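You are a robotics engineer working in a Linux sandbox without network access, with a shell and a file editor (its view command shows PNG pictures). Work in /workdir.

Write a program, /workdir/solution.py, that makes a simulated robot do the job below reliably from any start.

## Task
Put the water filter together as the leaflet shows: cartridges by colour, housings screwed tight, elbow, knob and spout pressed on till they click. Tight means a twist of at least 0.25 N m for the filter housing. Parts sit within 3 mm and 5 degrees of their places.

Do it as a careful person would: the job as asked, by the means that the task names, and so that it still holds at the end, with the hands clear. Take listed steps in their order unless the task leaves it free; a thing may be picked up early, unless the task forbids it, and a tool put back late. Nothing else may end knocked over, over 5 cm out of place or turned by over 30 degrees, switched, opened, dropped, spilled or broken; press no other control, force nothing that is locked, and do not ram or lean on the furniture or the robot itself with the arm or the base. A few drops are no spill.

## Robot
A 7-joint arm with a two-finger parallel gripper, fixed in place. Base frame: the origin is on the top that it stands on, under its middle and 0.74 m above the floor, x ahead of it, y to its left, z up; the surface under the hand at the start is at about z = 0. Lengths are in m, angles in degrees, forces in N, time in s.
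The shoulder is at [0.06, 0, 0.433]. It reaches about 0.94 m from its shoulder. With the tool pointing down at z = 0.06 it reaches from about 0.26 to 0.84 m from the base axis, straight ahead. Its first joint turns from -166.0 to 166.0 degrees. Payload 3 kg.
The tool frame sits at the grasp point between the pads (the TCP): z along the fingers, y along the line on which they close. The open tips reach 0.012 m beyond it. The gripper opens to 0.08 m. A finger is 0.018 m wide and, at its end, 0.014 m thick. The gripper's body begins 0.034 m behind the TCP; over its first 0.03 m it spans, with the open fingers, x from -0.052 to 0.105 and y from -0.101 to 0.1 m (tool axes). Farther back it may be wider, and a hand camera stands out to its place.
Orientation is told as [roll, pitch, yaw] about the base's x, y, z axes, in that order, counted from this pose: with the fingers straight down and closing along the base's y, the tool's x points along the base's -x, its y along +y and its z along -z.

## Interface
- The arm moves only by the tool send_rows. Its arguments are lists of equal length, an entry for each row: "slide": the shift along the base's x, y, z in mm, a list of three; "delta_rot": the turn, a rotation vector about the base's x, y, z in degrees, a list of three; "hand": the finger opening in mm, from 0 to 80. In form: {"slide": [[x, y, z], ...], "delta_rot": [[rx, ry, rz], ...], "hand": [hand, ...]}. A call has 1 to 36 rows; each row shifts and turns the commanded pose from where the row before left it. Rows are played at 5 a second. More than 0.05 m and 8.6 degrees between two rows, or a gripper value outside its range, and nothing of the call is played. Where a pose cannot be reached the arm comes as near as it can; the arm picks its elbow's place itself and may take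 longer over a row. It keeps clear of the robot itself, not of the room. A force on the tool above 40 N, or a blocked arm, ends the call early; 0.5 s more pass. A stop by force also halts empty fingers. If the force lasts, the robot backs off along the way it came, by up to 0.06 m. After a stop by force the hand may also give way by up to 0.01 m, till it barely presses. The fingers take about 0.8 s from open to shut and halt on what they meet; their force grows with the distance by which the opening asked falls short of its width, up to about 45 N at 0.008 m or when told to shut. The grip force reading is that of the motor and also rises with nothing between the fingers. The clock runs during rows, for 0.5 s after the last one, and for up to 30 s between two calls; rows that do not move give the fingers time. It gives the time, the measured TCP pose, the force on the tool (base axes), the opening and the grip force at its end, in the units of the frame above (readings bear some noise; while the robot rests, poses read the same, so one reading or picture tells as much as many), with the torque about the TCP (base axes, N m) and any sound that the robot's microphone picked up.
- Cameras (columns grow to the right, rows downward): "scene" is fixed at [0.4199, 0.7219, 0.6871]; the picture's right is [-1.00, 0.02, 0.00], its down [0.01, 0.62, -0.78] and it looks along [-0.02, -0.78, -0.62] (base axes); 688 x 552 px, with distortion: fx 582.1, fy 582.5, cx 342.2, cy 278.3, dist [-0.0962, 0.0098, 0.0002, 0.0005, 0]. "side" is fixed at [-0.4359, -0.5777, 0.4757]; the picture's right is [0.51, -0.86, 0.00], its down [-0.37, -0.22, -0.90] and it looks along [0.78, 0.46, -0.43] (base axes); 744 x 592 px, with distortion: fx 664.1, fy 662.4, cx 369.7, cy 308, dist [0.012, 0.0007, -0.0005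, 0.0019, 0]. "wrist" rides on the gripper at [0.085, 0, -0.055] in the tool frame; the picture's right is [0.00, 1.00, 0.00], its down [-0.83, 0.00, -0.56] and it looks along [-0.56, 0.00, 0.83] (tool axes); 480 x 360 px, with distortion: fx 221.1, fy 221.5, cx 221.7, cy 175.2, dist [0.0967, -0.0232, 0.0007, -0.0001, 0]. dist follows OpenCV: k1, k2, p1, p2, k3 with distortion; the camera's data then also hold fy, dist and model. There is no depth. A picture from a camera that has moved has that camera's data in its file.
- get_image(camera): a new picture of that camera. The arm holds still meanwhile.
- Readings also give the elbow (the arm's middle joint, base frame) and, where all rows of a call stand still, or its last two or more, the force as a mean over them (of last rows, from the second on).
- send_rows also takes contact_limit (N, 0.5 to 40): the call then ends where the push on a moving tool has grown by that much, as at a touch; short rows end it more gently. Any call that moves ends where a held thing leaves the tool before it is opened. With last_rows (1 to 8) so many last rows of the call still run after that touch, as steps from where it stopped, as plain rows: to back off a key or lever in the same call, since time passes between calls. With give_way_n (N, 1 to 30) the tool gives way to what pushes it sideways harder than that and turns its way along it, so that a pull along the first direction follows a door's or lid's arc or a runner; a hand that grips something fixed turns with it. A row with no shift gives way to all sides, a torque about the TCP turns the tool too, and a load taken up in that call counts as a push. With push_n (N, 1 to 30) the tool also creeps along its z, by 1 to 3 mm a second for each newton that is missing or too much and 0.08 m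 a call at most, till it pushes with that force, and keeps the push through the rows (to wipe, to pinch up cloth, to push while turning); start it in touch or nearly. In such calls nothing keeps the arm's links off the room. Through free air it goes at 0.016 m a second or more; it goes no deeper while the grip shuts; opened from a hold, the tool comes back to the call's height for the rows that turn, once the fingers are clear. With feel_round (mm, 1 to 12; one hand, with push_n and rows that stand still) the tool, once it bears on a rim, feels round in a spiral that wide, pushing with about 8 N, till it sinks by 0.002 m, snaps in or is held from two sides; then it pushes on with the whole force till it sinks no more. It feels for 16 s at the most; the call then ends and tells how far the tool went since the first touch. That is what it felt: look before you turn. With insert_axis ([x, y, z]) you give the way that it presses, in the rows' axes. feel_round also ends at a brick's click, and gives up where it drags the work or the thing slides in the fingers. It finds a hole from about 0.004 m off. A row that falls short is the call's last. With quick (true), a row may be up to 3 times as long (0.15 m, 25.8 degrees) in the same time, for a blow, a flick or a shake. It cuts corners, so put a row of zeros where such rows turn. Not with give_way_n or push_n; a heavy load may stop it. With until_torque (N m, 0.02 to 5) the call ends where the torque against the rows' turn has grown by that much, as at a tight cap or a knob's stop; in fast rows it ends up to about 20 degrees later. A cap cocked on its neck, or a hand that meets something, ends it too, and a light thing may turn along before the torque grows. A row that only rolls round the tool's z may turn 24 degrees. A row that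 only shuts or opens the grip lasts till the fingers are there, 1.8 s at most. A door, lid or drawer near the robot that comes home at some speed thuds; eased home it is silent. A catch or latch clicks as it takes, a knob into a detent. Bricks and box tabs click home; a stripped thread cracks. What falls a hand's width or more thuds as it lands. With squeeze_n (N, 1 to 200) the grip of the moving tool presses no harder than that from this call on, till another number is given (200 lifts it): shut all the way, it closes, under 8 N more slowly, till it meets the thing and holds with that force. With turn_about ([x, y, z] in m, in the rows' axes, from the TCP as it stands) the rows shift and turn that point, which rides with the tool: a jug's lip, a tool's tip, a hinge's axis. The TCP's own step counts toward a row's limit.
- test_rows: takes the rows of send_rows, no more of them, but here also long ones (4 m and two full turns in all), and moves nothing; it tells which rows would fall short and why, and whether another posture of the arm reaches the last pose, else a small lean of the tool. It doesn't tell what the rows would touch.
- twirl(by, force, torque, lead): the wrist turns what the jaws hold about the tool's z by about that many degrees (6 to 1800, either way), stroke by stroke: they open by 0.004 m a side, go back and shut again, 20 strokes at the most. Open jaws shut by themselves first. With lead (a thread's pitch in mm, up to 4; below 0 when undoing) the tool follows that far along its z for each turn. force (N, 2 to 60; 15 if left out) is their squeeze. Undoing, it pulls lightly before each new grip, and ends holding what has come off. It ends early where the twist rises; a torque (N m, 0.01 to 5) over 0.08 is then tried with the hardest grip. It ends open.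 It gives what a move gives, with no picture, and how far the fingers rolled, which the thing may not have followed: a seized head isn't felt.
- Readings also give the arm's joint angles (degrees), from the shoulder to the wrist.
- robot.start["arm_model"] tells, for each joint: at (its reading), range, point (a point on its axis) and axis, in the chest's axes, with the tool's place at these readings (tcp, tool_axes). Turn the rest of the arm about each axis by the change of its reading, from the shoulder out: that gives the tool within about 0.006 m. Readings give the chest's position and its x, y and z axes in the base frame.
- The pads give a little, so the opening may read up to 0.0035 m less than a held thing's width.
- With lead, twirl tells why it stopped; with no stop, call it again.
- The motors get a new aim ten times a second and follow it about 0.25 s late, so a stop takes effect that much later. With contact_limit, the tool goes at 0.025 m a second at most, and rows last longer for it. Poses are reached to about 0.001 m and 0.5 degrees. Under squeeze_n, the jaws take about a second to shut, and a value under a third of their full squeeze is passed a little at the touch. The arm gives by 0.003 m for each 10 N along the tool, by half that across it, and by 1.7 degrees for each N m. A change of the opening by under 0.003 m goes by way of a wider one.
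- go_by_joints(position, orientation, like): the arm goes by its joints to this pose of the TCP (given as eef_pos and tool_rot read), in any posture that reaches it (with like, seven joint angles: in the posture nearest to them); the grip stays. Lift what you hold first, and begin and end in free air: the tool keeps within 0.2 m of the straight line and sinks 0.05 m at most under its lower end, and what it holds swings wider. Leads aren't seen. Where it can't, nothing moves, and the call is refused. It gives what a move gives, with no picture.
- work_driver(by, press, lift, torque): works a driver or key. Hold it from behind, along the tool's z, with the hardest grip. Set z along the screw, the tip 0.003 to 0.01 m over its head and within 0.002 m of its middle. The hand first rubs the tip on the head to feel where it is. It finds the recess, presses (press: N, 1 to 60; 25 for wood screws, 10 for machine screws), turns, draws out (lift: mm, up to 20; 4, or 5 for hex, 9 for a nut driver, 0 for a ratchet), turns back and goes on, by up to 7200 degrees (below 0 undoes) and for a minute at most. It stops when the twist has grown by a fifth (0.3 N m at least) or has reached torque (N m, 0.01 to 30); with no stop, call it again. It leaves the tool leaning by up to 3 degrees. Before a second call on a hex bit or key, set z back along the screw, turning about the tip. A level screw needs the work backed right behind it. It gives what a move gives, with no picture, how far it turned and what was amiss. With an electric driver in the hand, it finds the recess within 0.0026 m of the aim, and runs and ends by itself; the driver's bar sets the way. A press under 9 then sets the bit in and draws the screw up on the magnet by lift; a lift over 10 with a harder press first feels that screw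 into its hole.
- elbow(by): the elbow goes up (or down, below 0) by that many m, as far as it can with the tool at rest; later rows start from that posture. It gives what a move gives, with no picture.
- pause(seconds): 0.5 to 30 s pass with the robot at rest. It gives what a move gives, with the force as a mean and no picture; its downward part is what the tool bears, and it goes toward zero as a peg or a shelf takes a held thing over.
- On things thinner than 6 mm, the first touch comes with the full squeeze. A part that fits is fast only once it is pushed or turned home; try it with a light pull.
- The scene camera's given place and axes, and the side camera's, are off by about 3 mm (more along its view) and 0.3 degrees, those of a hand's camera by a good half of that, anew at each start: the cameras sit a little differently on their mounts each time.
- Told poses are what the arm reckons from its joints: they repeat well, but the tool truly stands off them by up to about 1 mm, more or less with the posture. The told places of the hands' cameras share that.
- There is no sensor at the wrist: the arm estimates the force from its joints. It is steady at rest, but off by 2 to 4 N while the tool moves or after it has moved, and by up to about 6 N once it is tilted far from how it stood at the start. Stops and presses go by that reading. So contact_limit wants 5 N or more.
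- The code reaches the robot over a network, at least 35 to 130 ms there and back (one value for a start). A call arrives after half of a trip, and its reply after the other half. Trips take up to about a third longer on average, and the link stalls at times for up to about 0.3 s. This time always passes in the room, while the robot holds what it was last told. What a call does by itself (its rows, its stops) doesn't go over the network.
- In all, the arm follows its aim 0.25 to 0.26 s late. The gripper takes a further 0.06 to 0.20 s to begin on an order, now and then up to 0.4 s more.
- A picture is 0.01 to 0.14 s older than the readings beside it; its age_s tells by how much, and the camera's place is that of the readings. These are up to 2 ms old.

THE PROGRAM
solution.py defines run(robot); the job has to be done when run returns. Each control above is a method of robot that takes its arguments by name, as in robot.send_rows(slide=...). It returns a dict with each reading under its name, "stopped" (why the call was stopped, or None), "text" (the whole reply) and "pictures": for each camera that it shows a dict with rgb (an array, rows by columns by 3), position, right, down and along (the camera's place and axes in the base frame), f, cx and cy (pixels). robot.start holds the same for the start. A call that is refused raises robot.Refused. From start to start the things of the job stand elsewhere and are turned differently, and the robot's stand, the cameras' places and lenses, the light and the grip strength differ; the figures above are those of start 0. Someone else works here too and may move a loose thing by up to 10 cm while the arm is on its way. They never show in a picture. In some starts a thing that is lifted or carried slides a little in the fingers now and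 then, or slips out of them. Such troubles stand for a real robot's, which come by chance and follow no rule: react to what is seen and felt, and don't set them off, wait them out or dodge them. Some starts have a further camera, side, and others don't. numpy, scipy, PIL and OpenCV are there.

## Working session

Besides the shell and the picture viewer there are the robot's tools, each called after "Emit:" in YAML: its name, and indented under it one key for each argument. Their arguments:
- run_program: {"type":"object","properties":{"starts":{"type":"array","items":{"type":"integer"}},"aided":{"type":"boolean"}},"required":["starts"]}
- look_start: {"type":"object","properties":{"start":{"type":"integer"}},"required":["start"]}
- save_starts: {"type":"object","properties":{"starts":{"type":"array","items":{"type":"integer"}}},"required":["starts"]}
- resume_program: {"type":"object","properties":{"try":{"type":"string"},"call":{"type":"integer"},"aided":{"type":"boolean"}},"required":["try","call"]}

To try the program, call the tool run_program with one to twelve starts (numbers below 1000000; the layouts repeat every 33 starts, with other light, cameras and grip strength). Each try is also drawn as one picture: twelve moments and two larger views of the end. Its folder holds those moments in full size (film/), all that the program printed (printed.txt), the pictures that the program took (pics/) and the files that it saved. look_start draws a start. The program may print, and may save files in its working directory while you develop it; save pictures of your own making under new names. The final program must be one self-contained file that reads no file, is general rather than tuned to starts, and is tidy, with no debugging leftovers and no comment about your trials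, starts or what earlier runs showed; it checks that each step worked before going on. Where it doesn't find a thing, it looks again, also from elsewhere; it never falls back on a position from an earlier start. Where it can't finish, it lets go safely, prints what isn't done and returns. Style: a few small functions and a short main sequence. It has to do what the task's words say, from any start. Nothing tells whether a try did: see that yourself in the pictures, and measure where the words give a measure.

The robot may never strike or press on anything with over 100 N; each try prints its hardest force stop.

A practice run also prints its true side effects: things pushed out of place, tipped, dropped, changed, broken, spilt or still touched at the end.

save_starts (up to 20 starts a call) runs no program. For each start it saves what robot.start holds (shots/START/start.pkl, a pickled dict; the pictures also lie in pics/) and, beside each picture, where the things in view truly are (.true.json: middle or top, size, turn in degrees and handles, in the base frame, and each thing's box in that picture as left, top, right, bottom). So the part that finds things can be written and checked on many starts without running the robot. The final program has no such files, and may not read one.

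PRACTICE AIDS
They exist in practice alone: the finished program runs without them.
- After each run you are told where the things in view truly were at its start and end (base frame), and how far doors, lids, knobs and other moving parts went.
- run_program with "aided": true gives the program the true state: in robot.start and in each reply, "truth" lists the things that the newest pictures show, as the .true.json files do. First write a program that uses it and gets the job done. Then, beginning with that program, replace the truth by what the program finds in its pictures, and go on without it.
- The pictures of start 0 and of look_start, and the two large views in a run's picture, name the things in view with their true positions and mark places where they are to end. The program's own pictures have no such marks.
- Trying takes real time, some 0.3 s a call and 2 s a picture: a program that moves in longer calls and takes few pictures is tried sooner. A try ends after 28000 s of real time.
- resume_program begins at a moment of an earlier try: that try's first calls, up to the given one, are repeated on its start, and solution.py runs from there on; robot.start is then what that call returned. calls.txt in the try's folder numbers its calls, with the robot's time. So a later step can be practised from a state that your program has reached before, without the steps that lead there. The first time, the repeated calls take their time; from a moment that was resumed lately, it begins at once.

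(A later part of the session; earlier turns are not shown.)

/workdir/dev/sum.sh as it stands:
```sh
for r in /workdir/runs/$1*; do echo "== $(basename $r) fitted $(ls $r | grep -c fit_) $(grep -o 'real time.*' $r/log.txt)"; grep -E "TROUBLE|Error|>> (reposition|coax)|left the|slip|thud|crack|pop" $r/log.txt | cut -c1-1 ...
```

Emit:
run_program:
  starts: [102,108,110,113,115,120,124,126,128,101,109,131]
  aided: true

```text
start 102: the program ran to its end; ended at 671 s after 422 calls; force stops 0; side effects: none; picture: runs/023_start102/film.png
truly, at the start (base frame, m): filter base middle [0.24, 0.243, 0.032], turned -89.0 degrees; housing seal middle [0.175, -0.002, 0.018], turned -90.0 degrees; white sediment cartridge middle [0.25, 0.5, 0.048], turned 147.0 degrees; cartridge stopper middle [0.41, 0.119, 0.012], turned 91.0 degrees; housing seal middle [0.265, -0.002, 0.018], turned -90.0 degrees; black carbon cartridge middle [0.388, 0.412, 0.048], turned 43.0 degrees; cartridge stopper middle [0.447, -0.09, 0.012], turned 74.0 degrees; housing seal middle [0.355, -0.002, 0.018], turned -90.0 degrees; orange ceramic cartridge middle [-0.006, 0.397, 0.048], turned 15.0 degrees; cartridge stopper middle [0.349, 0.15, 0.012], turned -27.0 degrees; inlet screen middle [-0.007, -0.159, 0.014], turned 91.0 degrees; filter housing middle [0.125, 0.626, 0.065], turned -105.0 degrees; filter housing middle [0.152, 0.47, 0.065], turned -91.0 degrees; filter housing middle [0.416, 0.536, 0.065], turned -46.0 degrees; inlet elbow middle [0.262, -0.147, 0.026], turned 147.0 degrees; swan neck spout middle [0.37, -0.092, 0.102], turned 180.0 degrees
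truly, at the end (base frame, m): filter base middle [0.208, 0.332, 0.032], turned -59.0 degrees; housing seal middle [0.175, -0.002, 0.018], turned -90.0 degrees; white sediment cartridge middle [0.25, 0.5, 0.048], turned 147.0 degrees; cartridge stopper middle [0.41, 0.119, 0.012], turned 91.0 degrees; housing seal middle [0.265, -0.002, 0.018], turned -90.0 degrees; black carbon cartridge middle [0.388, 0.412, 0.048], turned 43.0 degrees; cartridge stopper middle [0.447, -0.09, 0.012], turned 74.0 degrees; housing seal middle [0.355, -0.002, 0.018], turned -90.0 degrees; orange ceramic cartridge middle [-0.006, 0.397, 0.048], turned 15.0 degrees; cartridge stopper middle [0.349, 0.15, 0.012], turned -27.0 degrees; inlet screen middle [-0.007, -0.159, 0.014], turned 91.0 degrees; filter housing middle [0.125, 0.626, 0.065], turned -105.0 degrees; filter housing middle [0.041, 0.523, 0.065], turned -70.0 degrees; filter housing middle [0.416, 0.536, 0.065], turned -46.0 degrees; inlet elbow middle [0.262, -0.147, 0.026], turned 147.0 degrees; swan neck spout middle [0.37, -0.092, 0.102], turned 180.0 degrees
Attempt 1: there is no way to grip the seal.
Attempt 2: there is no way to grip the seal.
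Attempt 3: there is no way to grip the seal.
Attempt 4: there is no way to grip the seal.
Attempt 5: there is no way to grip the seal.
Attempt 6: there is no way to grip the seal.
Attempt 7: there is no way to grip the seal.
crash RuntimeError('dev stop')

start 108: the program ran to its end; ended at 1572 s after 1019 calls; force stops 2, the hardest at 40 N; side effects: none; picture: runs/023_start108/film.png
truly, at the start (base frame, m): filter base middle [0.212, 0.162, 0.032], turned -84.0 degrees; housing seal middle [0.174, -0.089, 0.018], turned -87.0 degrees; white sediment cartridge middle [0.334, 0.319, 0.048], turned 82.0 degrees; cartridge stopper middle [0.246, -0.218, 0.02], turned -125.0 degrees; housing seal middle [0.264, -0.085, 0.018], turned -87.0 degrees; black carbon cartridge middle [0.361, 0.241, 0.048], turned -147.0 degrees; cartridge stopper middle [0.305, -0.193, 0.02], turned -115.0 degrees; housing seal middle [0.354, -0.081, 0.018], turned -87.0 degrees; orange ceramic cartridge middle [0.171, 0.401, 0.048], turned 57.0 degrees; cartridge stopper middle [0.371, -0.317, 0.012], turned 37.0 degrees; inlet screen middle [0.282, -0.308, 0.014], turned -10.0 degrees; filter housing middle [0.037, 0.476, 0.065], turned 136.0 degrees; filter housing middle [0.186, 0.497, 0.065], turned -124.0 degrees; filter housing middle [0.407, 0.495, 0.065], turned 138.0 degrees; inlet elbow middle [0.172, -0.29, 0.014], turned -151.0 degrees; swan neck spout middle [0.374, -0.17, 0.102], turned -177.0 degrees
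truly, at the end (base frame, m): filter base middle [0.272, 0.198, 0.032], turned -51.0 degrees; housing seal middle [0.228, 0.274, 0.034], turned -122.0 degrees; white sediment cartridge middle [0.334, 0.319, 0.048], turned 82.0 degrees; cartridge stopper middle [0.246, -0.218, 0.02], turned -125.0 degrees; housing seal middle [0.334, 0.199, 0.034], turned -27.0 degrees; black carbon cartridge middle [0.361, 0.241, 0.048], turned -147.0 degrees; cartridge stopper middle [0.305, -0.193, 0.02], turned -115.0 degrees; housing seal middle [0.354, -0.081, 0.018], turned -87.0 degrees; orange ceramic cartridge middle [0.171, 0.401, 0.048], turned 57.0 degrees; cartridge stopper middle [0.371, -0.317, 0.012], turned 37.0 degrees; inlet screen middle [0.282, -0.308, 0.014], turned -10.0 degrees; filter housing middle [0.037, 0.476, 0.065], turned 136.0 degrees; filter housing middle [0.186, 0.497, 0.065], turned -124.0 degrees; filter housing middle [0.407, 0.495, 0.065], turned 138.0 degrees; inlet elbow middle [0.172, -0.29, 0.014], turned -151.0 degrees; swan neck spout middle [0.374, -0.17, 0.102], turned -177.0 degrees
Attempt 1: the seal is not where it was.
Attempt 2: the seal does not sit right.
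Attempt 3: go_by_joints was refused: it found no way there; nothing moved.
Attempt 4: the seal does not sit right.
Attempt 5: the seal does not sit right.
Attempt 6: the seal is not where it was.
Attempt 7: the seal is not where it was.
crash RuntimeError('dev stop')

start 110: the program ran to its end; ended at 1963 s after 1293 calls; force stops 1, the hardest at 40 N; side effects: none; picture: runs/023_start110/film.png
truly, at the start (base frame, m): filter base middle [0.265, 0.202, 0.032], turned -84.0 degrees; housing seal middle [0.175, -0.052, 0.018], turned -90.0 degrees; white sediment cartridge middle [0.132, 0.357, 0.048], turned -32.0 degrees; cartridge stopper middle [0.168, -0.294, 0.012], turned 14.0 degrees; housing seal middle [0.265, -0.052, 0.018], turned -90.0 degrees; black carbon cartridge middle [0.382, 0.444, 0.048], turned 172.0 degrees; cartridge stopper middle [0.384, -0.256, 0.012], turned -105.0 degrees; housing seal middle [0.355, -0.052, 0.018], turned -90.0 degrees; orange ceramic cartridge middle [0.12, 0.26, 0.048], turned 165.0 degrees; cartridge stopper middle [0.324, -0.181, 0.02], turned -41.0 degrees; inlet screen middle [0.4, 0.072, 0.014], turned -63.0 degrees; filter housing middle [0.01, 0.428, 0.065], turned 12.0 degrees; filter housing middle [0.145, 0.457, 0.065], turned -62.0 degrees; filter housing middle [0.362, 0.55, 0.065], turned -88.0 degrees; inlet elbow middle [0.097, -0.247, 0.018], turned 178.0 degrees; swan neck spout middle [0.37, -0.142, 0.102], turned 180.0 degrees
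truly, at the end (base frame, m): filter base middle [0.303, 0.279, 0.032], turned -78.0 degrees; housing seal middle [0.3, 0.366, 0.034], turned -144.0 degrees; white sediment cartridge middle [0.299, 0.365, 0.096], turned -79.0 degrees; cartridge stopper middle [0.316, 0.282, 0.146], turned 153.0 degrees; housing seal middle [0.317, 0.281, 0.034], turned -31.0 degrees; black carbon cartridge middle [0.317, 0.282, 0.096], turned -138.0 degrees; cartridge stopper middle [0.334, 0.197, 0.146], turned -49.0 degrees; housing seal middle [0.335, 0.197, 0.034], turned -96.0 degrees; orange ceramic cartridge middle [0.335, 0.197, 0.096], turned 73.0 degrees; cartridge stopper middle [0.298, 0.365, 0.146], turned 123.0 degrees; inlet screen middle [0.285, 0.429, 0.052], turned 45.0 degrees; filter housing middle [0.299, 0.366, 0.101], turned 16.0 degrees; filter housing middle [0.317, 0.282, 0.101], turned -112.0 degrees; filter housing middle [0.335, 0.198, 0.101], turned -95.0 degrees; inlet elbow middle [0.293, 0.43, 0.063], turned -78.0 degrees; swan neck spout middle [0.32, 0.13, 0.123], turned -79.0 degrees
Attempt 1: the knob does not go in.
Attempt 1: the base is not where it was.
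Attempt 2: the base is not where it was.
Attempt 3: the spout does not go in.
The filter is put together.

start 113: the program ran to its end; ended at 1988 s after 1262 calls; force stops 0; side effects: none; picture: runs/023_start113/film.png
truly, at the start (base frame, m): filter base middle [0.234, 0.306, 0.032], turned 171.0 degrees; housing seal middle [0.2, 0.074, 0.018], turned -84.0 degrees; white sediment cartridge middle [0.329, 0.437, 0.048], turned 51.0 degrees; cartridge stopper middle [0.271, 0.005, 0.02], turned -59.0 degrees; housing seal middle [0.289, 0.083, 0.018], turned -84.0 degrees; black carbon cartridge middle [0.413, 0.439, 0.048], turned -94.0 degrees; cartridge stopper middle [0.552, 0.048, 0.012], turned 29.0 degrees; housing seal middle [0.379, 0.092, 0.018], turned -84.0 degrees; orange ceramic cartridge middle [0.126, 0.461, 0.048], turned -21.0 degrees; cartridge stopper middle [0.281, -0.205, 0.012], turned -2.0 degrees; inlet screen middle [0.475, -0.104, 0.014], turned -165.0 degrees; filter housing middle [0.133, 0.572, 0.065], turned -3.0 degrees; filter housing middle [0.284, 0.649, 0.065], turned 45.0 degrees; filter housing middle [0.421, 0.646, 0.065], turned 173.0 degrees; inlet elbow middle [0.309, -0.108, 0.014], turned 179.0 degrees; swan neck spout middle [0.403, 0.004, 0.102], turned -174.0 degrees
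truly, at the end (base frame, m): filter base middle [0.228, 0.296, 0.032], turned 173.0 degrees; housing seal middle [0.311, 0.271, 0.034], turned -46.0 degrees; white sediment cartridge middle [0.312, 0.272, 0.096], turned -152.0 degrees; cartridge stopper middle [0.311, 0.272, 0.146], turned -34.0 degrees; housing seal middle [0.226, 0.282, 0.034], turned -31.0 degrees; black carbon cartridge middle [0.226, 0.283, 0.096], turned -87.0 degrees; cartridge stopper middle [0.14, 0.294, 0.146], turned 134.0 degrees; housing seal middle [0.141, 0.294, 0.034], turned -42.0 degrees; orange ceramic cartridge middle [0.14, 0.294, 0.096], turned 108.0 degrees; cartridge stopper middle [0.226, 0.283, 0.146], turned 103.0 degrees; inlet screen middle [0.375, 0.264, 0.052], turned -90.0 degrees; filter housing middle [0.311, 0.271, 0.101], turned 150.0 degrees; filter housing middle [0.226, 0.282, 0.101], turned 45.0 degrees; filter housing middle [0.141, 0.293, 0.101], turned 71.0 degrees; inlet elbow middle [0.374, 0.256, 0.063], turned 171.0 degrees; swan neck spout middle [0.08, 0.33, 0.123], turned 174.0 degrees
Attempt 1: the housing does not sit right.
Attempt 1: the arm was stopped: the held thing left the tool; the commanded pose is now the measured one.
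Attempt 2: go_by_joints was refused: it found no way there; nothing moved.
Attempt 3: the grip missed the knob.
Attempt 4: the grip missed the knob.
Attempt 5: the grip missed the knob.
Attempt 6: there is no way to grip the knob.
The filter is put together.

start 115: the program ran to its end; ended at 1642 s after 1025 calls; force stops 0; side effects: none; picture: runs/023_start115/film.png
truly, at the start (base frame, m): filter base middle [0.289, 0.265, 0.032], turned 3.0 degrees; housing seal middle [0.23, -0.046, 0.018], turned -82.0 degrees; white sediment cartridge middle [0.424, 0.447, 0.048], turned 130.0 degrees; cartridge stopper middle [0.269, -0.276, 0.012], turned 71.0 degrees; housing seal middle [0.319, -0.034, 0.018], turned -82.0 degrees; black carbon cartridge middle [0.352, 0.395, 0.048], turned 37.0 degrees; cartridge stopper middle [0.34, 0.124, 0.012], turned -149.0 degrees; housing seal middle [0.408, -0.022, 0.018], turned -82.0 degrees; orange ceramic cartridge middle [0.11, 0.45, 0.048], turned 43.0 degrees; cartridge stopper middle [0.509, -0.175, 0.012], turned 165.0 degrees; inlet screen middle [0.27, -0.153, 0.017], turned 145.0 degrees; filter housing middle [0.24, 0.48, 0.065], turned -65.0 degrees; filter housing middle [0.249, 0.588, 0.065], turned -102.0 degrees; filter housing middle [0.338, 0.551, 0.065], turned 107.0 degrees; inlet elbow middle [0.108, -0.173, 0.018], turned 142.0 degrees; swan neck spout middle [0.435, -0.11, 0.102], turned -172.0 degrees
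truly, at the end (base frame, m): filter base middle [0.271, 0.279, 0.032], turned -12.0 degrees; housing seal middle [0.189, 0.311, 0.034], turned -63.0 degrees; white sediment cartridge middle [0.19, 0.311, 0.096], turned -152.0 degrees; cartridge stopper middle [0.19, 0.311, 0.146], turned -175.0 degrees; housing seal middle [0.273, 0.292, 0.034], turned -28.0 degrees; black carbon cartridge middle [0.274, 0.292, 0.096], turned 93.0 degrees; cartridge stopper middle [0.274, 0.293, 0.146], turned -161.0 degrees; housing seal middle [0.358, 0.275, 0.034], turned 6.0 degrees; orange ceramic cartridge middle [0.358, 0.275, 0.096], turned -7.0 degrees; cartridge stopper middle [0.358, 0.275, 0.146], turned -116.0 degrees; inlet screen middle [0.126, 0.322, 0.052], turned 102.0 degrees; filter housing middle [0.19, 0.311, 0.101], turned 107.0 degrees; filter housing middle [0.358, 0.275, 0.101], turned -68.0 degrees; filter housing middle [0.274, 0.293, 0.101], turned 125.0 degrees; inlet elbow middle [0.128, 0.332, 0.063], turned -11.0 degrees; swan neck spout middle [0.416, 0.233, 0.123], turned -9.0 degrees
Attempt 1: the stopper is not where it was.
Attempt 1: the elbow does not click.
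Attempt 1: the spout does not sit right.
The filter is put together.

start 120: the program ran to its end; ended at 1405 s after 798 calls; force stops 1, the hardest at 40 N; side effects: none; picture: runs/023_start120/film.png
truly, at the start (base frame, m): filter base middle [0.244, 0.15, 0.032], turned -92.0 degrees; housing seal middle [0.175, -0.102, 0.018], turned -90.0 degrees; white sediment cartridge middle [0.228, 0.4, 0.048], turned 175.0 degrees; cartridge stopper middle [0.054, -0.196, 0.012], turned 161.0 degrees; housing seal middle [0.265, -0.102, 0.018], turned -90.0 degrees; black carbon cartridge middle [0.309, 0.392, 0.048], turned 109.0 degrees; cartridge stopper middle [0.359, 0.157, 0.012], turned 25.0 degrees; housing seal middle [0.355, -0.102, 0.018], turned -90.0 degrees; orange ceramic cartridge middle [0.069, 0.284, 0.048], turned -86.0 degrees; cartridge stopper middle [0.323, -0.325, 0.012], turned 87.0 degrees; inlet screen middle [0.537, -0.177, 0.014], turned 103.0 degrees; filter housing middle [0.084, 0.441, 0.065], turned -120.0 degrees; filter housing middle [0.232, 0.496, 0.065], turned -159.0 degrees; filter housing middle [0.335, 0.489, 0.065], turned -57.0 degrees; inlet elbow middle [0.242, -0.315, 0.018], turned 44.0 degrees; swan neck spout middle [0.37, -0.192, 0.102], turned 180.0 degrees
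truly, at the end (base frame, m): filter base middle [0.317, 0.167, 0.032], turned -100.0 degrees; housing seal middle [0.346, 0.249, 0.034], turned 21.0 degrees; white sediment cartridge middle [0.346, 0.249, 0.096], turned -37.0 degrees; cartridge stopper middle [0.345, 0.249, 0.146], turned -65.0 degrees; housing seal middle [0.332, 0.165, 0.034], turned -51.0 degrees; black carbon cartridge middle [0.332, 0.164, 0.096], turned -96.0 degrees; cartridge stopper middle [0.317, 0.079, 0.146], turned 53.0 degrees; housing seal middle [0.317, 0.08, 0.034], turned -61.0 degrees; orange ceramic cartridge middle [0.317, 0.08, 0.096], turned -136.0 degrees; cartridge stopper middle [0.331, 0.164, 0.146], turned -180.0 degrees; inlet screen middle [0.537, -0.177, 0.014], turned 103.0 degrees; filter housing middle [0.345, 0.249, 0.101], turned -169.0 degrees; filter housing middle [0.331, 0.165, 0.101], turned 99.0 degrees; filter housing middle [0.317, 0.08, 0.101], turned -96.0 degrees; inlet elbow middle [0.242, -0.315, 0.018], turned 44.0 degrees; swan neck spout middle [0.37, -0.192, 0.102], turned 180.0 degrees
Attempt 1: the arm was stopped: the force on the tool passed its limit at 40 N (the readings are from after the stop); the commanded pose is now the measured one.
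Attempt 1: the housing does not sit right.
Attempt 1: there is no free way for the arm.
Attempt 2: there is no free way for the arm.
Attempt 3: there is no free way for the arm.
Attempt 4: there is no free way for the arm.
Attempt 5: there is no free way for the arm.
crash RuntimeError('dev stop')

start 124: the program ran to its end; ended at 1263 s after 769 calls; force stops 0; side effects: none; picture: runs/023_start124/film.png
truly, at the start (base frame, m): filter base middle [0.298, 0.398, 0.032], turned -97.0 degrees; housing seal middle [0.225, 0.148, 0.018], turned -90.0 degrees; white sediment cartridge middle [0.166, 0.586, 0.048], turned 168.0 degrees; cartridge stopper middle [0.095, 0.436, 0.012], turned -103.0 degrees; housing seal middle [0.315, 0.148, 0.018], turned -90.0 degrees; black carbon cartridge middle [0.464, 0.535, 0.048], turned 35.0 degrees; cartridge stopper middle [0.355, 0.039, 0.02], turned 176.0 degrees; housing seal middle [0.405, 0.148, 0.018], turned -90.0 degrees; orange ceramic cartridge middle [0.096, 0.523, 0.048], turned 28.0 degrees; cartridge stopper middle [0.457, 0.296, 0.012], turned -99.0 degrees; inlet screen middle [0.256, -0.073, 0.014], turned 164.0 degrees; filter housing middle [0.234, 0.729, 0.065], turned 80.0 degrees; filter housing middle [0.331, 0.771, 0.065], turned -116.0 degrees; filter housing middle [0.394, 0.66, 0.065], turned 84.0 degrees; inlet elbow middle [0.182, -0.039, 0.018], turned 70.0 degrees; swan neck spout middle [0.42, 0.058, 0.102], turned 180.0 degrees
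truly, at the end (base frame, m): filter base middle [0.297, 0.398, 0.032], turned -97.0 degrees; housing seal middle [0.321, 0.482, 0.034], turned -95.0 degrees; white sediment cartridge middle [0.322, 0.481, 0.096], turned -11.0 degrees; cartridge stopper middle [0.311, 0.396, 0.146], turned -11.0 degrees; housing seal middle [0.311, 0.397, 0.034], turned -1.0 degrees; black carbon cartridge middle [0.311, 0.396, 0.096], turned 158.0 degrees; cartridge stopper middle [0.322, 0.482, 0.146], turned -13.0 degrees; housing seal middle [0.3, 0.312, 0.034], turned 162.0 degrees; orange ceramic cartridge middle [0.3, 0.311, 0.096], turned 121.0 degrees; cartridge stopper middle [0.301, 0.311, 0.146], turned -70.0 degrees; inlet screen middle [0.256, -0.073, 0.014], turned 164.0 degrees; filter housing middle [0.234, 0.729, 0.065], turned 80.0 degrees; filter housing middle [0.331, 0.771, 0.065], turned -116.0 degrees; filter housing middle [0.322, 0.482, 0.101], turned 16.0 degrees; inlet elbow middle [0.182, -0.039, 0.018], turned 70.0 degrees; swan neck spout middle [0.42, 0.058, 0.102], turned 180.0 degrees
Attempt 1: the arm was stopped: the held thing left the tool; the commanded pose is now the measured one.
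Attempt 1: the housing does not sit right.
Attempt 1: the housing is not tight.
Attempt 2: the housing is not tight.
Attempt 3: the housing is not tight.
Attempt 4: the housing is not tight.
Attempt 5: the housing is not tight.
crash RuntimeError('dev stop')

start 126: the program ran to its end; ended at 1952 s after 1163 calls; force stops 3, the hardest at 40 N; side effects: none; picture: runs/023_start126/film.png
truly, at the start (base frame, m): filter base middle [0.265, -0.063, 0.032], turned -135.0 degrees; housing seal middle [0.052, -0.196, 0.018], turned -135.0 degrees; white sediment cartridge middle [0.442, 0.079, 0.048], turned -167.0 degrees; cartridge stopper middle [-0.001, -0.33, 0.02], turned -76.0 degrees; housing seal middle [0.115, -0.26, 0.018], turned -135.0 degrees; black carbon cartridge middle [0.394, -0.091, 0.048], turned -28.0 degrees; cartridge stopper middle [0.221, -0.457, 0.012], turned -63.0 degrees; housing seal middle [0.179, -0.323, 0.018], turned -135.0 degrees; orange ceramic cartridge middle [0.274, 0.184, 0.048], turned 136.0 degrees; cartridge stopper middle [0.032, -0.447, 0.012], turned 112.0 degrees; inlet screen middle [0.308, -0.177, 0.014], turned -34.0 degrees; filter housing middle [0.352, 0.235, 0.065], turned 166.0 degrees; filter housing middle [0.424, 0.176, 0.065], turned -130.0 degrees; filter housing middle [0.53, 0.013, 0.065], turned -102.0 degrees; inlet elbow middle [-0.132, -0.301, 0.018], turned 151.0 degrees; swan neck spout middle [0.126, -0.398, 0.102], turned 135.0 degrees
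truly, at the end (base frame, m): filter base middle [0.332, -0.125, 0.032], turned -135.0 degrees; housing seal middle [0.342, -0.135, 0.034], turned -110.0 degrees; white sediment cartridge middle [0.403, -0.074, 0.096], turned -150.0 degrees; cartridge stopper middle [0.403, -0.074, 0.146], turned -25.0 degrees; housing seal middle [0.403, -0.074, 0.034], turned -172.0 degrees; black carbon cartridge middle [0.343, -0.135, 0.096], turned -85.0 degrees; cartridge stopper middle [0.281, -0.196, 0.146], turned -7.0 degrees; housing seal middle [0.282, -0.196, 0.034], turned -148.0 degrees; orange ceramic cartridge middle [0.282, -0.196, 0.096], turned -5.0 degrees; cartridge stopper middle [0.343, -0.136, 0.146], turned -147.0 degrees; inlet screen middle [0.446, -0.028, 0.052], turned -6.0 degrees; filter housing middle [0.403, -0.074, 0.101], turned 43.0 degrees; filter housing middle [0.342, -0.135, 0.101], turned -139.0 degrees; filter housing middle [0.282, -0.196, 0.101], turned 175.0 degrees; inlet elbow middle [0.453, -0.034, 0.063], turned -135.0 degrees; swan neck spout middle [0.217, -0.221, 0.123], turned -136.0 degrees
Attempt 1: the hand was stopped: stopped in row 4: the force on the tool passed its limit at 40 N (the readings are from after the stop); the commanded pose is now the measured one.
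Attempt 2: the arm was stopped: the held thing left the tool; the commanded pose is now the measured one.
Attempt 1: the seal is not where it was.
Attempt 1: the housing does not sit right.
Attempt 1: the elbow can't be set down in this grip.
The filter is put together.

start 128: the program ran to its end; ended at 1373 s after 812 calls; force stops 1, the hardest at 40 N; side effects: none; picture: runs/023_start128/film.png
truly, at the start (base frame, m): filter base middle [0.294, 0.395, 0.032], turned -94.0 degrees; housing seal middle [0.182, 0.137, 0.018], turned -93.0 degrees; white sediment cartridge middle [0.176, 0.519, 0.048], turned -116.0 degrees; cartridge stopper middle [0.447, 0.032, 0.012], turned -85.0 degrees; housing seal middle [0.272, 0.132, 0.018], turned -93.0 degrees; black carbon cartridge middle [0.38, 0.663, 0.048], turned 82.0 degrees; cartridge stopper middle [0.461, 0.355, 0.012], turned -177.0 degrees; housing seal middle [0.362, 0.127, 0.018], turned -93.0 degrees; orange ceramic cartridge middle [0.088, 0.553, 0.048], turned -57.0 degrees; cartridge stopper middle [0.55, 0.098, 0.012], turned 15.0 degrees; inlet screen middle [0.302, 0.057, 0.022], turned -162.0 degrees; filter housing middle [0.094, 0.662, 0.065], turned 143.0 degrees; filter housing middle [0.196, 0.738, 0.065], turned 138.0 degrees; filter housing middle [0.319, 0.766, 0.065], turned 156.0 degrees; inlet elbow middle [0.178, -0.016, 0.026], turned 75.0 degrees; swan neck spout middle [0.372, 0.036, 0.102], turned 177.0 degrees
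truly, at the end (base frame, m): filter base middle [0.294, 0.392, 0.032], turned -94.0 degrees; housing seal middle [0.315, 0.477, 0.034], turned -90.0 degrees; white sediment cartridge middle [0.315, 0.477, 0.096], turned -124.0 degrees; cartridge stopper middle [0.314, 0.477, 0.146], turned -18.0 degrees; housing seal middle [0.308, 0.391, 0.034], turned -69.0 degrees; black carbon cartridge middle [0.308, 0.391, 0.096], turned -23.0 degrees; cartridge stopper middle [0.302, 0.306, 0.146], turned -137.0 degrees; housing seal middle [0.302, 0.306, 0.034], turned 7.0 degrees; orange ceramic cartridge middle [0.302, 0.306, 0.096], turned -75.0 degrees; cartridge stopper middle [0.308, 0.391, 0.146], turned 118.0 degrees; inlet screen middle [0.317, 0.541, 0.052], turned 106.0 degrees; filter housing middle [0.315, 0.477, 0.101], turned -49.0 degrees; filter housing middle [0.308, 0.391, 0.101], turned -168.0 degrees; filter housing middle [0.302, 0.305, 0.101], turned -66.0 degrees; inlet elbow middle [0.326, 0.541, 0.063], turned -92.0 degrees; swan neck spout middle [0.372, 0.036, 0.102], turned 176.0 degrees
Attempt 1: the hand was stopped: stopped in row 6: the held thing left the tool; the commanded pose is now the measured one.
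Attempt 2: the housing does not sit right.
Attempt 1: the housing is not tight.
Attempt 1: there is no free way for the arm.
Attempt 2: there is no free way for the arm.
Attempt 3: there is no free way for the arm.
Attempt 4: there is no free way for the arm.
crash RuntimeError('dev stop')

start 101: the program ran to its end; ended at 1620 s after 938 calls; force stops 0; side effects: none; picture: runs/023_start101/film.png
truly, at the start (base frame, m): filter base middle [0.336, -0.047, 0.032], turned -127.0 degrees; housing seal middle [0.122, -0.196, 0.018], turned -135.0 degrees; white sediment cartridge middle [0.546, -0.077, 0.048], turned -122.0 degrees; housing seal middle [0.186, -0.26, 0.018], turned -135.0 degrees; black carbon cartridge middle [0.642, 0.035, 0.048], turned -141.0 degrees; cartridge stopper middle [0.435, -0.116, 0.012], turned -164.0 degrees; housing seal middle [0.25, -0.323, 0.018], turned -135.0 degrees; orange ceramic cartridge middle [0.471, 0.233, 0.048], turned -111.0 degrees; cartridge stopper middle [0.096, -0.373, 0.02], turned 28.0 degrees; inlet screen middle [-0.033, -0.389, 0.014], turned 112.0 degrees; filter housing middle [0.575, 0.258, 0.065], turned 38.0 degrees; filter housing middle [0.618, 0.131, 0.065], turned -158.0 degrees; filter housing middle [0.721, 0.074, 0.065], turned 141.0 degrees; inlet elbow middle [-0.005, -0.303, 0.025], turned -32.0 degrees; swan neck spout middle [0.196, -0.398, 0.102], turned 135.0 degrees; flow knob middle [0.021, -0.437, 0.01], turned 75.0 degrees
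truly, at the end (base frame, m): filter base middle [0.344, -0.047, 0.032], turned -127.0 degrees; housing seal middle [0.407, 0.013, 0.034], turned -104.0 degrees; white sediment cartridge middle [0.406, 0.014, 0.096], turned -133.0 degrees; cartridge stopper middle [0.302, -0.123, 0.146], turned 76.0 degrees; housing seal middle [0.355, -0.056, 0.034], turned -129.0 degrees; black carbon cartridge middle [0.355, -0.055, 0.096], turned -93.0 degrees; cartridge stopper middle [0.355, -0.055, 0.146], turned 157.0 degrees; housing seal middle [0.302, -0.123, 0.034], turned -155.0 degrees; orange ceramic cartridge middle [0.302, -0.123, 0.096], turned -43.0 degrees; cartridge stopper middle [0.406, 0.013, 0.146], turned 177.0 degrees; inlet screen middle [0.444, 0.065, 0.052], turned -135.0 degrees; filter housing middle [0.355, -0.055, 0.101], turned 17.0 degrees; filter housing middle [0.407, 0.013, 0.101], turned -173.0 degrees; filter housing middle [0.303, -0.124, 0.101], turned -116.0 degrees; inlet elbow middle [0.451, 0.06, 0.063], turned -125.0 degrees; swan neck spout middle [0.241, -0.157, 0.123], turned -127.0 degrees
Attempt 1: the stopper does not sit right.
Attempt 1: the housing does not sit right.
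Attempt 1: the base is not where it was.
Attempt 1: go_by_joints was refused: it found no way there; nothing moved.
Attempt 2: go_by_joints was refused: it found no way there; nothing moved.
Attempt 3: go_by_joints was refused: it found no way there; nothing moved.
The filter is put together.

start 109: the program ran to its end; ended at 1258 s after 732 calls; force stops 2, the hardest at 40 N; side effects: none; picture: runs/023_start109/film.png
truly, at the start (base frame, m): filter base middle [0.309, 0.133, 0.032], turned -92.0 degrees; housing seal middle [0.146, -0.156, 0.018], turned -91.0 degrees; white sediment cartridge middle [0.239, 0.375, 0.048], turned 72.0 degrees; cartridge stopper middle [0.443, -0.047, 0.012], turned 155.0 degrees; housing seal middle [0.236, -0.157, 0.018], turned -91.0 degrees; black carbon cartridge middle [0.542, 0.364, 0.048], turned 105.0 degrees; cartridge stopper middle [0.409, -0.332, 0.012], turned -5.0 degrees; housing seal middle [0.326, -0.159, 0.018], turned -91.0 degrees; orange ceramic cartridge middle [0.104, 0.362, 0.048], turned 85.0 degrees; cartridge stopper middle [0.416, 0.167, 0.012], turned -23.0 degrees; inlet screen middle [0.113, -0.294, 0.022], turned 62.0 degrees; filter housing middle [0.162, 0.489, 0.065], turned -105.0 degrees; filter housing middle [0.396, 0.405, 0.065], turned 178.0 degrees; filter housing middle [0.465, 0.5, 0.065], turned 85.0 degrees; inlet elbow middle [0.209, -0.323, 0.024], turned 2.0 degrees; swan neck spout middle [0.34, -0.25, 0.102], turned 179.0 degrees
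truly, at the end (base frame, m): filter base middle [0.302, 0.141, 0.032], turned -90.0 degrees; housing seal middle [0.316, 0.227, 0.034], turned -47.0 degrees; white sediment cartridge middle [0.316, 0.227, 0.096], turned -1.0 degrees; cartridge stopper middle [0.316, 0.227, 0.146], turned -142.0 degrees; housing seal middle [0.317, 0.142, 0.034], turned -82.0 degrees; black carbon cartridge middle [0.317, 0.142, 0.096], turned 60.0 degrees; cartridge stopper middle [0.316, 0.056, 0.146], turned 47.0 degrees; housing seal middle [0.317, 0.056, 0.034], turned -94.0 degrees; orange ceramic cartridge middle [0.317, 0.056, 0.096], turned -54.0 degrees; cartridge stopper middle [0.317, 0.141, 0.146], turned -71.0 degrees; inlet screen middle [0.113, -0.294, 0.022], turned 62.0 degrees; filter housing middle [0.316, 0.227, 0.101], turned -158.0 degrees; filter housing middle [0.316, 0.141, 0.101], turned -171.0 degrees; filter housing middle [0.317, 0.055, 0.109], turned 30.0 degrees; inlet elbow middle [0.209, -0.323, 0.024], turned 2.0 degrees; swan neck spout middle [0.34, -0.25, 0.102], turned 179.0 degrees
Attempt 1: there is no free way for the arm.
Attempt 2: there is no free way for the arm.
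Attempt 3: there is no free way for the arm.
Attempt 4: go_by_joints was refused: it found no way there; nothing moved.
Attempt 5: the base is not where it was.
Attempt 6: the housing is not tight.
Attempt 1: there is no room to work over the base.
crash RuntimeError('dev stop')

start 131: the program ran to its end; ended at 1927 s after 1226 calls; force stops 0; side effects: filter housing2 is still touched; picture: runs/023_start131/film.png
truly, at the start (base frame, m): filter base middle [0.312, 0.153, 0.032], turned -75.0 degrees; housing seal middle [0.171, -0.096, 0.018], turned -89.0 degrees; white sediment cartridge middle [0.264, 0.4, 0.048], turned -140.0 degrees; cartridge stopper middle [0.074, -0.31, 0.012], turned -146.0 degrees; housing seal middle [0.261, -0.095, 0.018], turned -89.0 degrees; black carbon cartridge middle [0.411, 0.423, 0.048], turned 86.0 degrees; cartridge stopper middle [0.31, -0.192, 0.02], turned 36.0 degrees; housing seal middle [0.351, -0.093, 0.018], turned -89.0 degrees; orange ceramic cartridge middle [0.085, 0.277, 0.048], turned -103.0 degrees; cartridge stopper middle [0.497, -0.14, 0.012], turned -148.0 degrees; inlet screen middle [0.49, -0.3, 0.014], turned -111.0 degrees; filter housing middle [0.089, 0.446, 0.065], turned -23.0 degrees; filter housing middle [0.3, 0.482, 0.065], turned 112.0 degrees; filter housing middle [0.449, 0.511, 0.065], turned 14.0 degrees; inlet elbow middle [0.301, -0.282, 0.014], turned -35.0 degrees; swan neck spout middle [0.367, -0.183, 0.102], turned -179.0 degrees
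truly, at the end (base frame, m): filter base middle [0.311, 0.153, 0.032], turned -75.0 degrees; housing seal middle [0.302, 0.239, 0.034], turned -53.0 degrees; white sediment cartridge middle [0.302, 0.239, 0.096], turned 63.0 degrees; cartridge stopper middle [0.324, 0.156, 0.146], turned -15.0 degrees; housing seal middle [0.325, 0.156, 0.034], turned -69.0 degrees; black carbon cartridge middle [0.324, 0.156, 0.096], turned -47.0 degrees; cartridge stopper middle [0.302, 0.239, 0.146], turned -141.0 degrees; housing seal middle [0.348, 0.073, 0.034], turned -93.0 degrees; orange ceramic cartridge middle [0.348, 0.073, 0.096], turned 142.0 degrees; cartridge stopper middle [0.347, 0.073, 0.146], turned -74.0 degrees; inlet screen middle [0.49, -0.3, 0.014], turned -111.0 degrees; filter housing middle [0.302, 0.239, 0.101], turned -85.0 degrees; filter housing middle [0.325, 0.156, 0.108], turned 127.0 degrees; filter housing middle [0.325, 0.156, 0.235], turned 158.0 degrees; inlet elbow middle [0.301, -0.282, 0.014], turned -35.0 degrees; swan neck spout middle [0.371, -0.189, 0.102], turned 177.0 degrees
Attempt 1: the housing does not sit right.
Attempt 2: something is in the fingers' way.
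Attempt 3: the housing is not where it was.
Attempt 4: the housing is not where it was.
Attempt 5: the housing does not go in.
Attempt 6: the hand fell short.
Attempt 7: the hand fell short.
crash RuntimeError('dev stop')
```

```bash
cd /workdir && bash dev/sum.sh 023 | cut -c1-150
```

```text
== 023_start101 fitted 16 real time 2587 cpu 208
 290.8 >> coax_seal  <seal 369.4 -48.9 31.9 lean 0.0 yaw -112.2 L0.00> 0.0 14.0 32.0 lean 0.0 yaw 0.0 ->  (1s)
 521.9 TROUBLE the stopper does not sit right
 841.4 TROUBLE the housing does not sit right
 979.5 TROUBLE the base is not where it was
1194.6 TROUBLE go_by_joints was refused: it found no way there; nothing moved
1199.5 TROUBLE go_by_joints was refused: it found no way there; nothing moved
1201.3 TROUBLE go_by_joints was refused: it found no way there; nothing moved
== 023_start102 fitted 0 real time 1076 cpu 184
 208.1 >> reposition  <housing 151.7 467.9 -0.3 lean 0.3 yaw 9.3 L0.63>   -> <housing 39.9 519.6 -0.4 lean 0.1 yaw 30.1 L0.00> (2s
 257.5 TROUBLE there is no way to grip the seal
 289.3 TROUBLE there is no way to grip the seal
 325.0 TROUBLE there is no way to grip the seal
 575.5 TROUBLE there is no way to grip the seal
 606.1 TROUBLE there is no way to grip the seal
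 638.8 TROUBLE there is no way to grip the seal
 671.1 TROUBLE there is no way to grip the seal
 671.1 TROUBLE too many attempts have failed
    if st.troubles>st.most: raise RuntimeError('dev stop')
RuntimeError: dev stop
== 023_start108 fitted 1 real time 2024 cpu 303
 308.7 TROUBLE the seal is not where it was
 364.9 >> coax_seal  <seal 283.0 207.0 31.5 lean 0.0 yaw -51.1 L0.35> 0.0 14.0 32.0 lean 0.0 yaw 0.0 ->  (1s)
 395.8 >> coax_seal  <seal 283.1 207.3 31.5 lean 0.0 yaw -51.1 L0.35> 0.0 14.0 32.0 lean 0.0 yaw 0.0 ->  (1s)
 441.5 >> coax_seal  <seal 283.2 206.8 31.5 lean 0.0 yaw -51.2 L0.35> 0.0 14.0 32.0 lean 0.0 yaw 0.0 ->  (1s)
 450.8 TROUBLE the seal does not sit right
 689.1 TROUBLE go_by_joints was refused: it found no way there; nothing moved
1047.4 >> coax_seal  <seal 283.1 206.8 32.0 lean 0.0 yaw -51.1 L0.38> 0.0 14.0 32.0 lean 0.0 yaw 0.0 ->  (1s)
1091.4 >> coax_seal  <seal 283.5 206.8 32.0 lean 0.0 yaw -51.1 L0.38> 0.0 14.0 32.0 lean 0.0 yaw 0.0 ->  (1s)
1126.0 >> coax_seal  <seal 282.8 206.8 32.0 lean 0.0 yaw -51.2 L0.38> 0.0 14.0 32.0 lean 0.0 yaw 0.0 ->  (1s)
1139.3 TROUBLE the seal does not sit right
1188.1 >> coax_seal  <seal 283.5 206.8 32.0 lean 0.0 yaw -51.0 L0.40> 0.0 14.0 32.0 lean 0.0 yaw 0.0 ->  (1s)
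1220.7 >> coax_seal  <seal 283.4 207.1 32.0 lean 0.0 yaw -51.1 L0.40> 0.0 14.0 32.0 lean 0.0 yaw 0.0 ->  (1s)
1261.0 >> coax_seal  <seal 283.7 207.2 32.0 lean 0.0 yaw -51.0 L0.40> 0.0 14.0 32.0 lean 0.0 yaw 0.0 ->  (1s)
1273.2 TROUBLE the seal does not sit right
1507.2 TROUBLE the seal is not where it was
1562.3 >> coax_seal  <seal 283.4 206.9 32.0 lean 0.0 yaw -51.1 L0.36> 0.0 14.0 32.0 lean 0.0 yaw 0.0 ->  (1s)
1571.7 TROUBLE the seal is not where it was
1571.7 TROUBLE too many attempts have failed
    if st.troubles>st.most: raise RuntimeError('dev stop')
RuntimeError: dev stop
== 023_start109 fitted 12 real time 1931 cpu 180
 314.9 >> coax_seal  <seal 321.8 168.9 31.9 lean 0.0 yaw -69.3 L0.00> 0.0 14.0 32.0 lean 0.0 yaw 0.0 ->  (1s)
 397.3 >> coax_seal  <seal 352.1 88.4 31.9 lean 0.0 yaw -69.4 L0.00> 86.0 14.0 32.0 lean 0.0 yaw 0.0 ->  (1s)
 919.3 TROUBLE there is no free way for the arm
 927.9 TROUBLE there is no free way for the arm
 936.9 TROUBLE there is no free way for the arm
 954.7 TROUBLE go_by_joints was refused: it found no way there; nothing moved
 963.1 TROUBLE the base is not where it was
1110.3 TROUBLE the housing is not tight
1256.2 TROUBLE there is no room to work over the base
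1258.0 TROUBLE there is no room to work over the base
    if st.troubles>st.most: raise RuntimeError('dev stop')
RuntimeError: dev stop
== 023_start110 fitted 16 real time 3093 cpu 190
 259.4 >> coax_seal  <seal 298.3 368.0 32.5 lean 0.0 yaw -77.5 L0.00> -86.0 14.0 32.0 lean 0.0 yaw 0.0 ->  (1s)
 289.3 >> coax_seal  <seal 298.0 367.6 32.5 lean 0.0 yaw -77.6 L0.00> -86.0 14.0 32.0 lean 0.0 yaw 0.0 ->  (1s)
 325.2 >> coax_seal  <seal 298.0 368.0 32.5 lean 0.0 yaw -77.5 L0.00> -86.0 14.0 32.0 lean 0.0 yaw 0.0 ->  (1s)
 417.8 >> coax_seal  <seal 316.6 284.2 32.5 lean 0.0 yaw -77.7 L0.00> 0.0 14.0 32.0 lean 0.0 yaw 0.0 ->  (1s)
 496.9 >> coax_seal  <seal 334.5 200.1 32.5 lean 0.0 yaw -77.5 L0.00> 86.0 14.0 32.0 lean 0.0 yaw 0.0 ->  (1s)
 526.2 >> coax_seal  <seal 335.1 199.8 32.5 lean 0.0 yaw -77.6 L0.00> 86.0 14.0 32.0 lean 0.0 yaw 0.0 ->  (1s)
1510.4 TROUBLE the knob does not go in
1621.9 TROUBLE the base is not where it was
1719.7 TROUBLE the base is not where it was
1793.4 TROUBLE the spout does not go in
== 023_start113 fitted 16 real time 3172 cpu 259
 215.7 >> coax_seal  <seal 315.1 278.5 31.4 lean 0.0 yaw -189.2 L0.00> -86.0 14.0 32.0 lean 0.0 yaw 0.0 ->  (1s)
 289.1 >> coax_seal  <seal 231.3 291.4 31.4 lean 0.0 yaw -189.3 L0.00> 0.0 14.0 32.0 lean 0.0 yaw 0.0 ->  (1s)
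 949.2 TROUBLE the housing does not sit right
1224.0 >> reposition  <elbow 318.0 -89.3 15.5 lean 89.9 yaw -90.6 L0.44>  -> <elbow 381.1 -180.4 3.7 lean 15.4 yaw 80.0 L0.00> (6s
1323.2 #773 go_b dq 2 | p 100.2 402.5 122.8 r 0 50 73 F 0 -2 -1 w 0.0 heard: thud stopped: the held thing left the tool; 
1323.2 TROUBLE the arm was stopped: the held thing left the tool; the commanded pose is now the measured one
1434.7 TROUBLE go_by_joints was refused: it found no way there; nothing moved
1616.5 >> reposition  <knob 173.0 667.9 13.3 lean 90.0 yaw 71.8 L0.58>  -> <knob 161.7 510.2 13.5 lean 90.0 yaw -261.2 L0.00> (2s)
1641.4 TROUBLE the grip missed the knob
1736.5 TROUBLE the grip missed the knob
1772.6 TROUBLE the grip missed the knob
1826.7 >> reposition  <knob 161.1 532.8 13.4 lean 89.9 yaw -90.3 L0.59>  -> <knob 154.6 511.3 13.6 lean 90.2 yaw 59.0 L0.00> (3s)
1860.0 >> reposition  <knob 165.2 528.5 13.2 lean 89.9 yaw -118.3 L0.00>  -> <knob 167.2 513.2 13.1 lean 89.7 yaw -221.2 L0.00> (4
1866.2 TROUBLE there is no way to grip the knob
== 023_start115 fitted 16 real time 2591 cpu 167
 266.4 >> coax_seal  <seal 190.2 310.3 33.0 lean 0.0 yaw -11.8 L0.00> -86.0 14.0 32.0 lean 0.0 yaw 0.0 ->  (1s)
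 342.3 >> coax_seal  <seal 273.9 292.7 33.0 lean 0.0 yaw -11.8 L0.00> 0.0 14.0 32.0 lean 0.0 yaw 0.0 ->  (1s)
 371.8 >> coax_seal  <seal 274.5 292.4 33.0 lean 0.0 yaw -11.7 L0.00> 0.0 14.0 32.0 lean 0.0 yaw 0.0 ->  (1s)
 444.3 >> coax_seal  <seal 358.6 274.9 33.0 lean 0.0 yaw -11.7 L0.00> 86.0 14.0 32.0 lean 0.0 yaw 0.0 ->  (1s)
 473.2 >> coax_seal  <seal 358.0 275.3 33.0 lean 0.0 yaw -11.8 L0.00> 86.0 14.0 32.0 lean 0.0 yaw 0.0 ->  (1s)
 501.0 >> coax_seal  <seal 357.9 275.3 33.0 lean 0.0 yaw -11.9 L0.00> 86.0 14.0 32.0 lean 0.0 yaw 0.0 ->  (1s)
 646.8 TROUBLE the stopper is not where it was
1388.7 TROUBLE the elbow does not click
1564.2 #968 send 0.0 0.0 0.0 n1 | p 420.2 267.1 178.4 r 0 -25 -104 F -1 -0 0 w 17.5 heard: pop
1572.7 TROUBLE the spout does not sit right
== 023_start120 fitted 12 real time 2208 cpu 193
 199.4 >> reposition  <stopper 358.9 157.7 -1.8 lean 0.4 yaw 70.3 L0.70>   -> <stopper 480.5 -99.9 -0.2 lean 0.1 yaw 39.6 L0.00> (
 277.9 TROUBLE the arm was stopped: the force on the tool passed its limit at 40 N (the readings are from after the stop); the com
 415.6 >> coax_seal  <seal 353.3 263.1 30.8 lean 0.0 yaw -92.2 L0.00> -86.0 14.0 32.0 lean 0.0 yaw 0.0 ->  (1s)
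 443.5 >> coax_seal  <seal 352.8 262.6 30.8 lean 0.0 yaw -92.3 L0.00> -86.0 14.0 32.0 lean 0.0 yaw 0.0 ->  (1s)
 530.3 >> coax_seal  <seal 350.5 175.8 30.8 lean 0.0 yaw -92.2 L0.00> 0.0 14.0 32.0 lean 0.0 yaw 0.0 ->  (1s)
1080.1 TROUBLE the housing does not sit right
1359.2 TROUBLE there is no free way for the arm
1369.3 TROUBLE there is no free way for the arm
1378.0 TROUBLE there is no free way for the arm
1388.1 TROUBLE there is no free way for the arm
1396.0 TROUBLE there is no free way for the arm
1404.9 TROUBLE there is no free way for the arm
    if st.troubles>st.most: raise RuntimeError('dev stop')
RuntimeError: dev stop
== 023_start124 fitted 10 real time 1863 cpu 161
 211.4 >> coax_seal  <seal 321.8 481.9 32.5 lean 0.0 yaw -96.9 L0.00> -86.0 14.0 32.0 lean 0.0 yaw 0.0 ->  (1s)
 294.7 >> coax_seal  <seal 312.2 396.9 32.5 lean 0.0 yaw -96.9 L0.00> 0.0 14.0 32.0 lean 0.0 yaw 0.0 ->  (1s)
 323.2 >> coax_seal  <seal 311.9 396.8 32.5 lean 0.0 yaw -96.9 L0.00> 0.0 14.0 32.0 lean 0.0 yaw 0.0 ->  (1s)
 352.1 >> coax_seal  <seal 312.1 396.8 32.5 lean 0.0 yaw -96.9 L0.00> 0.0 14.0 32.0 lean 0.0 yaw 0.0 ->  (1s)
 430.3 >> coax_seal  <seal 300.4 311.7 32.5 lean 0.0 yaw -97.1 L0.00> 86.0 14.0 32.0 lean 0.0 yaw 0.0 ->  (1s)
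 657.9 #444 go_b dq 23 | p 93.9 441.7 109.8 r -0 5 88 F -1 -1 -0 w 0.0 stopped: the held thing left the tool; 
 657.9 TROUBLE the arm was stopped: the held thing left the tool; the commanded pose is now the measured one
 800.7 TROUBLE the housing does not sit right
 945.3 TROUBLE the housing is not tight
 988.8 TROUBLE the housing is not tight
1030.3 TROUBLE the housing is not tight
1177.5 TROUBLE the housing is not tight
1220.2 TROUBLE the housing is not tight
1262.9 TROUBLE the housing is not tight
    if st.troubles>st.most: raise RuntimeError('dev stop')
RuntimeError: dev stop
== 023_start126 fitted 16 real time 3001 cpu 255
 213.2 >> reposition  <black cartridge 392.9 -91.6 -0.6 lean 0.5 yaw 2.0 L0.85>   -> <black cartridge 160.1 -480.4 0.4 lean 0.3 ya
 260.3 >> reposition  <screen 308.0 -177.8 0.0 lean 0.0 yaw -8.2 L0.55>   -> <screen -21.0 -421.1 -0.3 lean 0.1 yaw -89.6 L0.00> (
 293.4 TROUBLE the hand was stopped: stopped in row 4: the force on the tool passed its limit at 40 N (the readings are from after
 295.9 #182 send 0.0 0.0 0.0 n1 | p 275.0 -77.0 67.6 r -1 30 -120 F -1 1 -17 w 12.9 stopped in row 1: the held thing left the tool
 297.6 #183 go_b dq 21 | p 338.5 -124.1 116.4 r 14 33 -114 F -2 2 1 w 0.0 stopped: the held thing left the tool; 
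 297.6 TROUBLE the arm was stopped: the held thing left the tool; the commanded pose is now the measured one
 622.4 >> coax_seal  <seal 411.9 -72.5 32.0 lean 0.0 yaw -129.8 L0.00> -86.0 14.0 32.0 lean 0.0 yaw 0.0 ->  (1s)
 639.1 TROUBLE the seal is not where it was
 763.4 >> coax_seal  <seal 356.7 -138.0 32.0 lean 0.0 yaw -129.9 L0.00> 0.0 14.0 32.0 lean 0.0 yaw 0.0 ->  (1s)
 793.1 >> coax_seal  <seal 357.2 -137.5 32.0 lean 0.0 yaw -129.5 L0.00> 0.0 14.0 32.0 lean 0.0 yaw 0.0 ->  (1s)
 872.5 >> coax_seal  <seal 302.1 -204.9 32.0 lean 0.0 yaw -129.6 L0.00> 86.0 14.0 32.0 lean 0.0 yaw 0.0 ->  (1s)
1533.6 TROUBLE the housing does not sit right
1785.2 TROUBLE the elbow can't be set down in this grip
1786.0 #1043 send 0.0 0.0 0.0 n1 | p -126.4 -329.6 99.7 r 0 30 -88 F -2 2 1 w 0.0 stopped in row 1: the held thing left the tool; 
== 023_start128 fitted 14 real time 2174 cpu 179
 213.5 >> coax_seal  <seal 313.3 478.1 32.1 lean 0.0 yaw -94.2 L0.00> -86.0 14.0 32.0 lean 0.0 yaw 0.0 ->  (1s)
 290.8 >> coax_seal  <seal 307.7 391.8 32.1 lean 0.0 yaw -94.0 L0.00> 0.0 14.0 32.0 lean 0.0 yaw 0.0 ->  (1s)
 363.2 >> coax_seal  <seal 302.7 305.6 32.1 lean 0.0 yaw -93.9 L0.00> 86.0 14.0 32.0 lean 0.0 yaw 0.0 ->  (1s)
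 777.9 #513 send 0.4 0.3 71.1 n6 | p 195.4 736.3 193.4 r 1 -0 32 F -1 -2 1 w 0.0 stopped in row 6: the held thing left the tool; 
 777.9 TROUBLE the hand was stopped: stopped in row 6: the held thing left the tool; the commanded pose is now the measured one
 849.0 TROUBLE the housing does not sit right
 972.9 TROUBLE the housing is not tight
1340.3 TROUBLE there is no free way for the arm
1349.3 TROUBLE there is no free way for the arm
1357.4 TROUBLE there is no free way for the arm
1366.7 TROUBLE there is no free way for the arm
1373.2 TROUBLE there is no free way for the arm
    if st.troubles>st.most: raise RuntimeError('dev stop')
RuntimeError: dev stop
== 023_start131 fitted 10 real time 2707 cpu 297
 229.5 >> coax_seal  <seal 302.7 239.4 32.1 lean 0.0 yaw -75.3 L0.00> -86.0 14.0 32.0 lean 0.0 yaw 0.0 ->  (1s)
 310.1 >> coax_seal  <seal 324.2 156.2 32.1 lean 0.0 yaw -75.2 L0.00> 0.0 14.0 32.0 lean 0.0 yaw 0.0 ->  (1s)
 390.3 >> coax_seal  <seal 346.8 72.5 32.1 lean 0.0 yaw -75.2 L0.00> 86.0 14.0 32.0 lean 0.0 yaw 0.0 ->  (1s)
 896.4 TROUBLE the housing does not sit right
 938.3 TROUBLE something is in the fingers' way
 983.4 TROUBLE the housing is not where it was
1261.5 TROUBLE the housing is not where it was
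1776.3 TROUBLE the housing does not go in
1846.8 TROUBLE the hand fell short
1926.7 TROUBLE the hand fell short
1926.7 TROUBLE too many attempts have failed
    if st.troubles>st.most: raise RuntimeError('dev stop')
RuntimeError: dev stop
```

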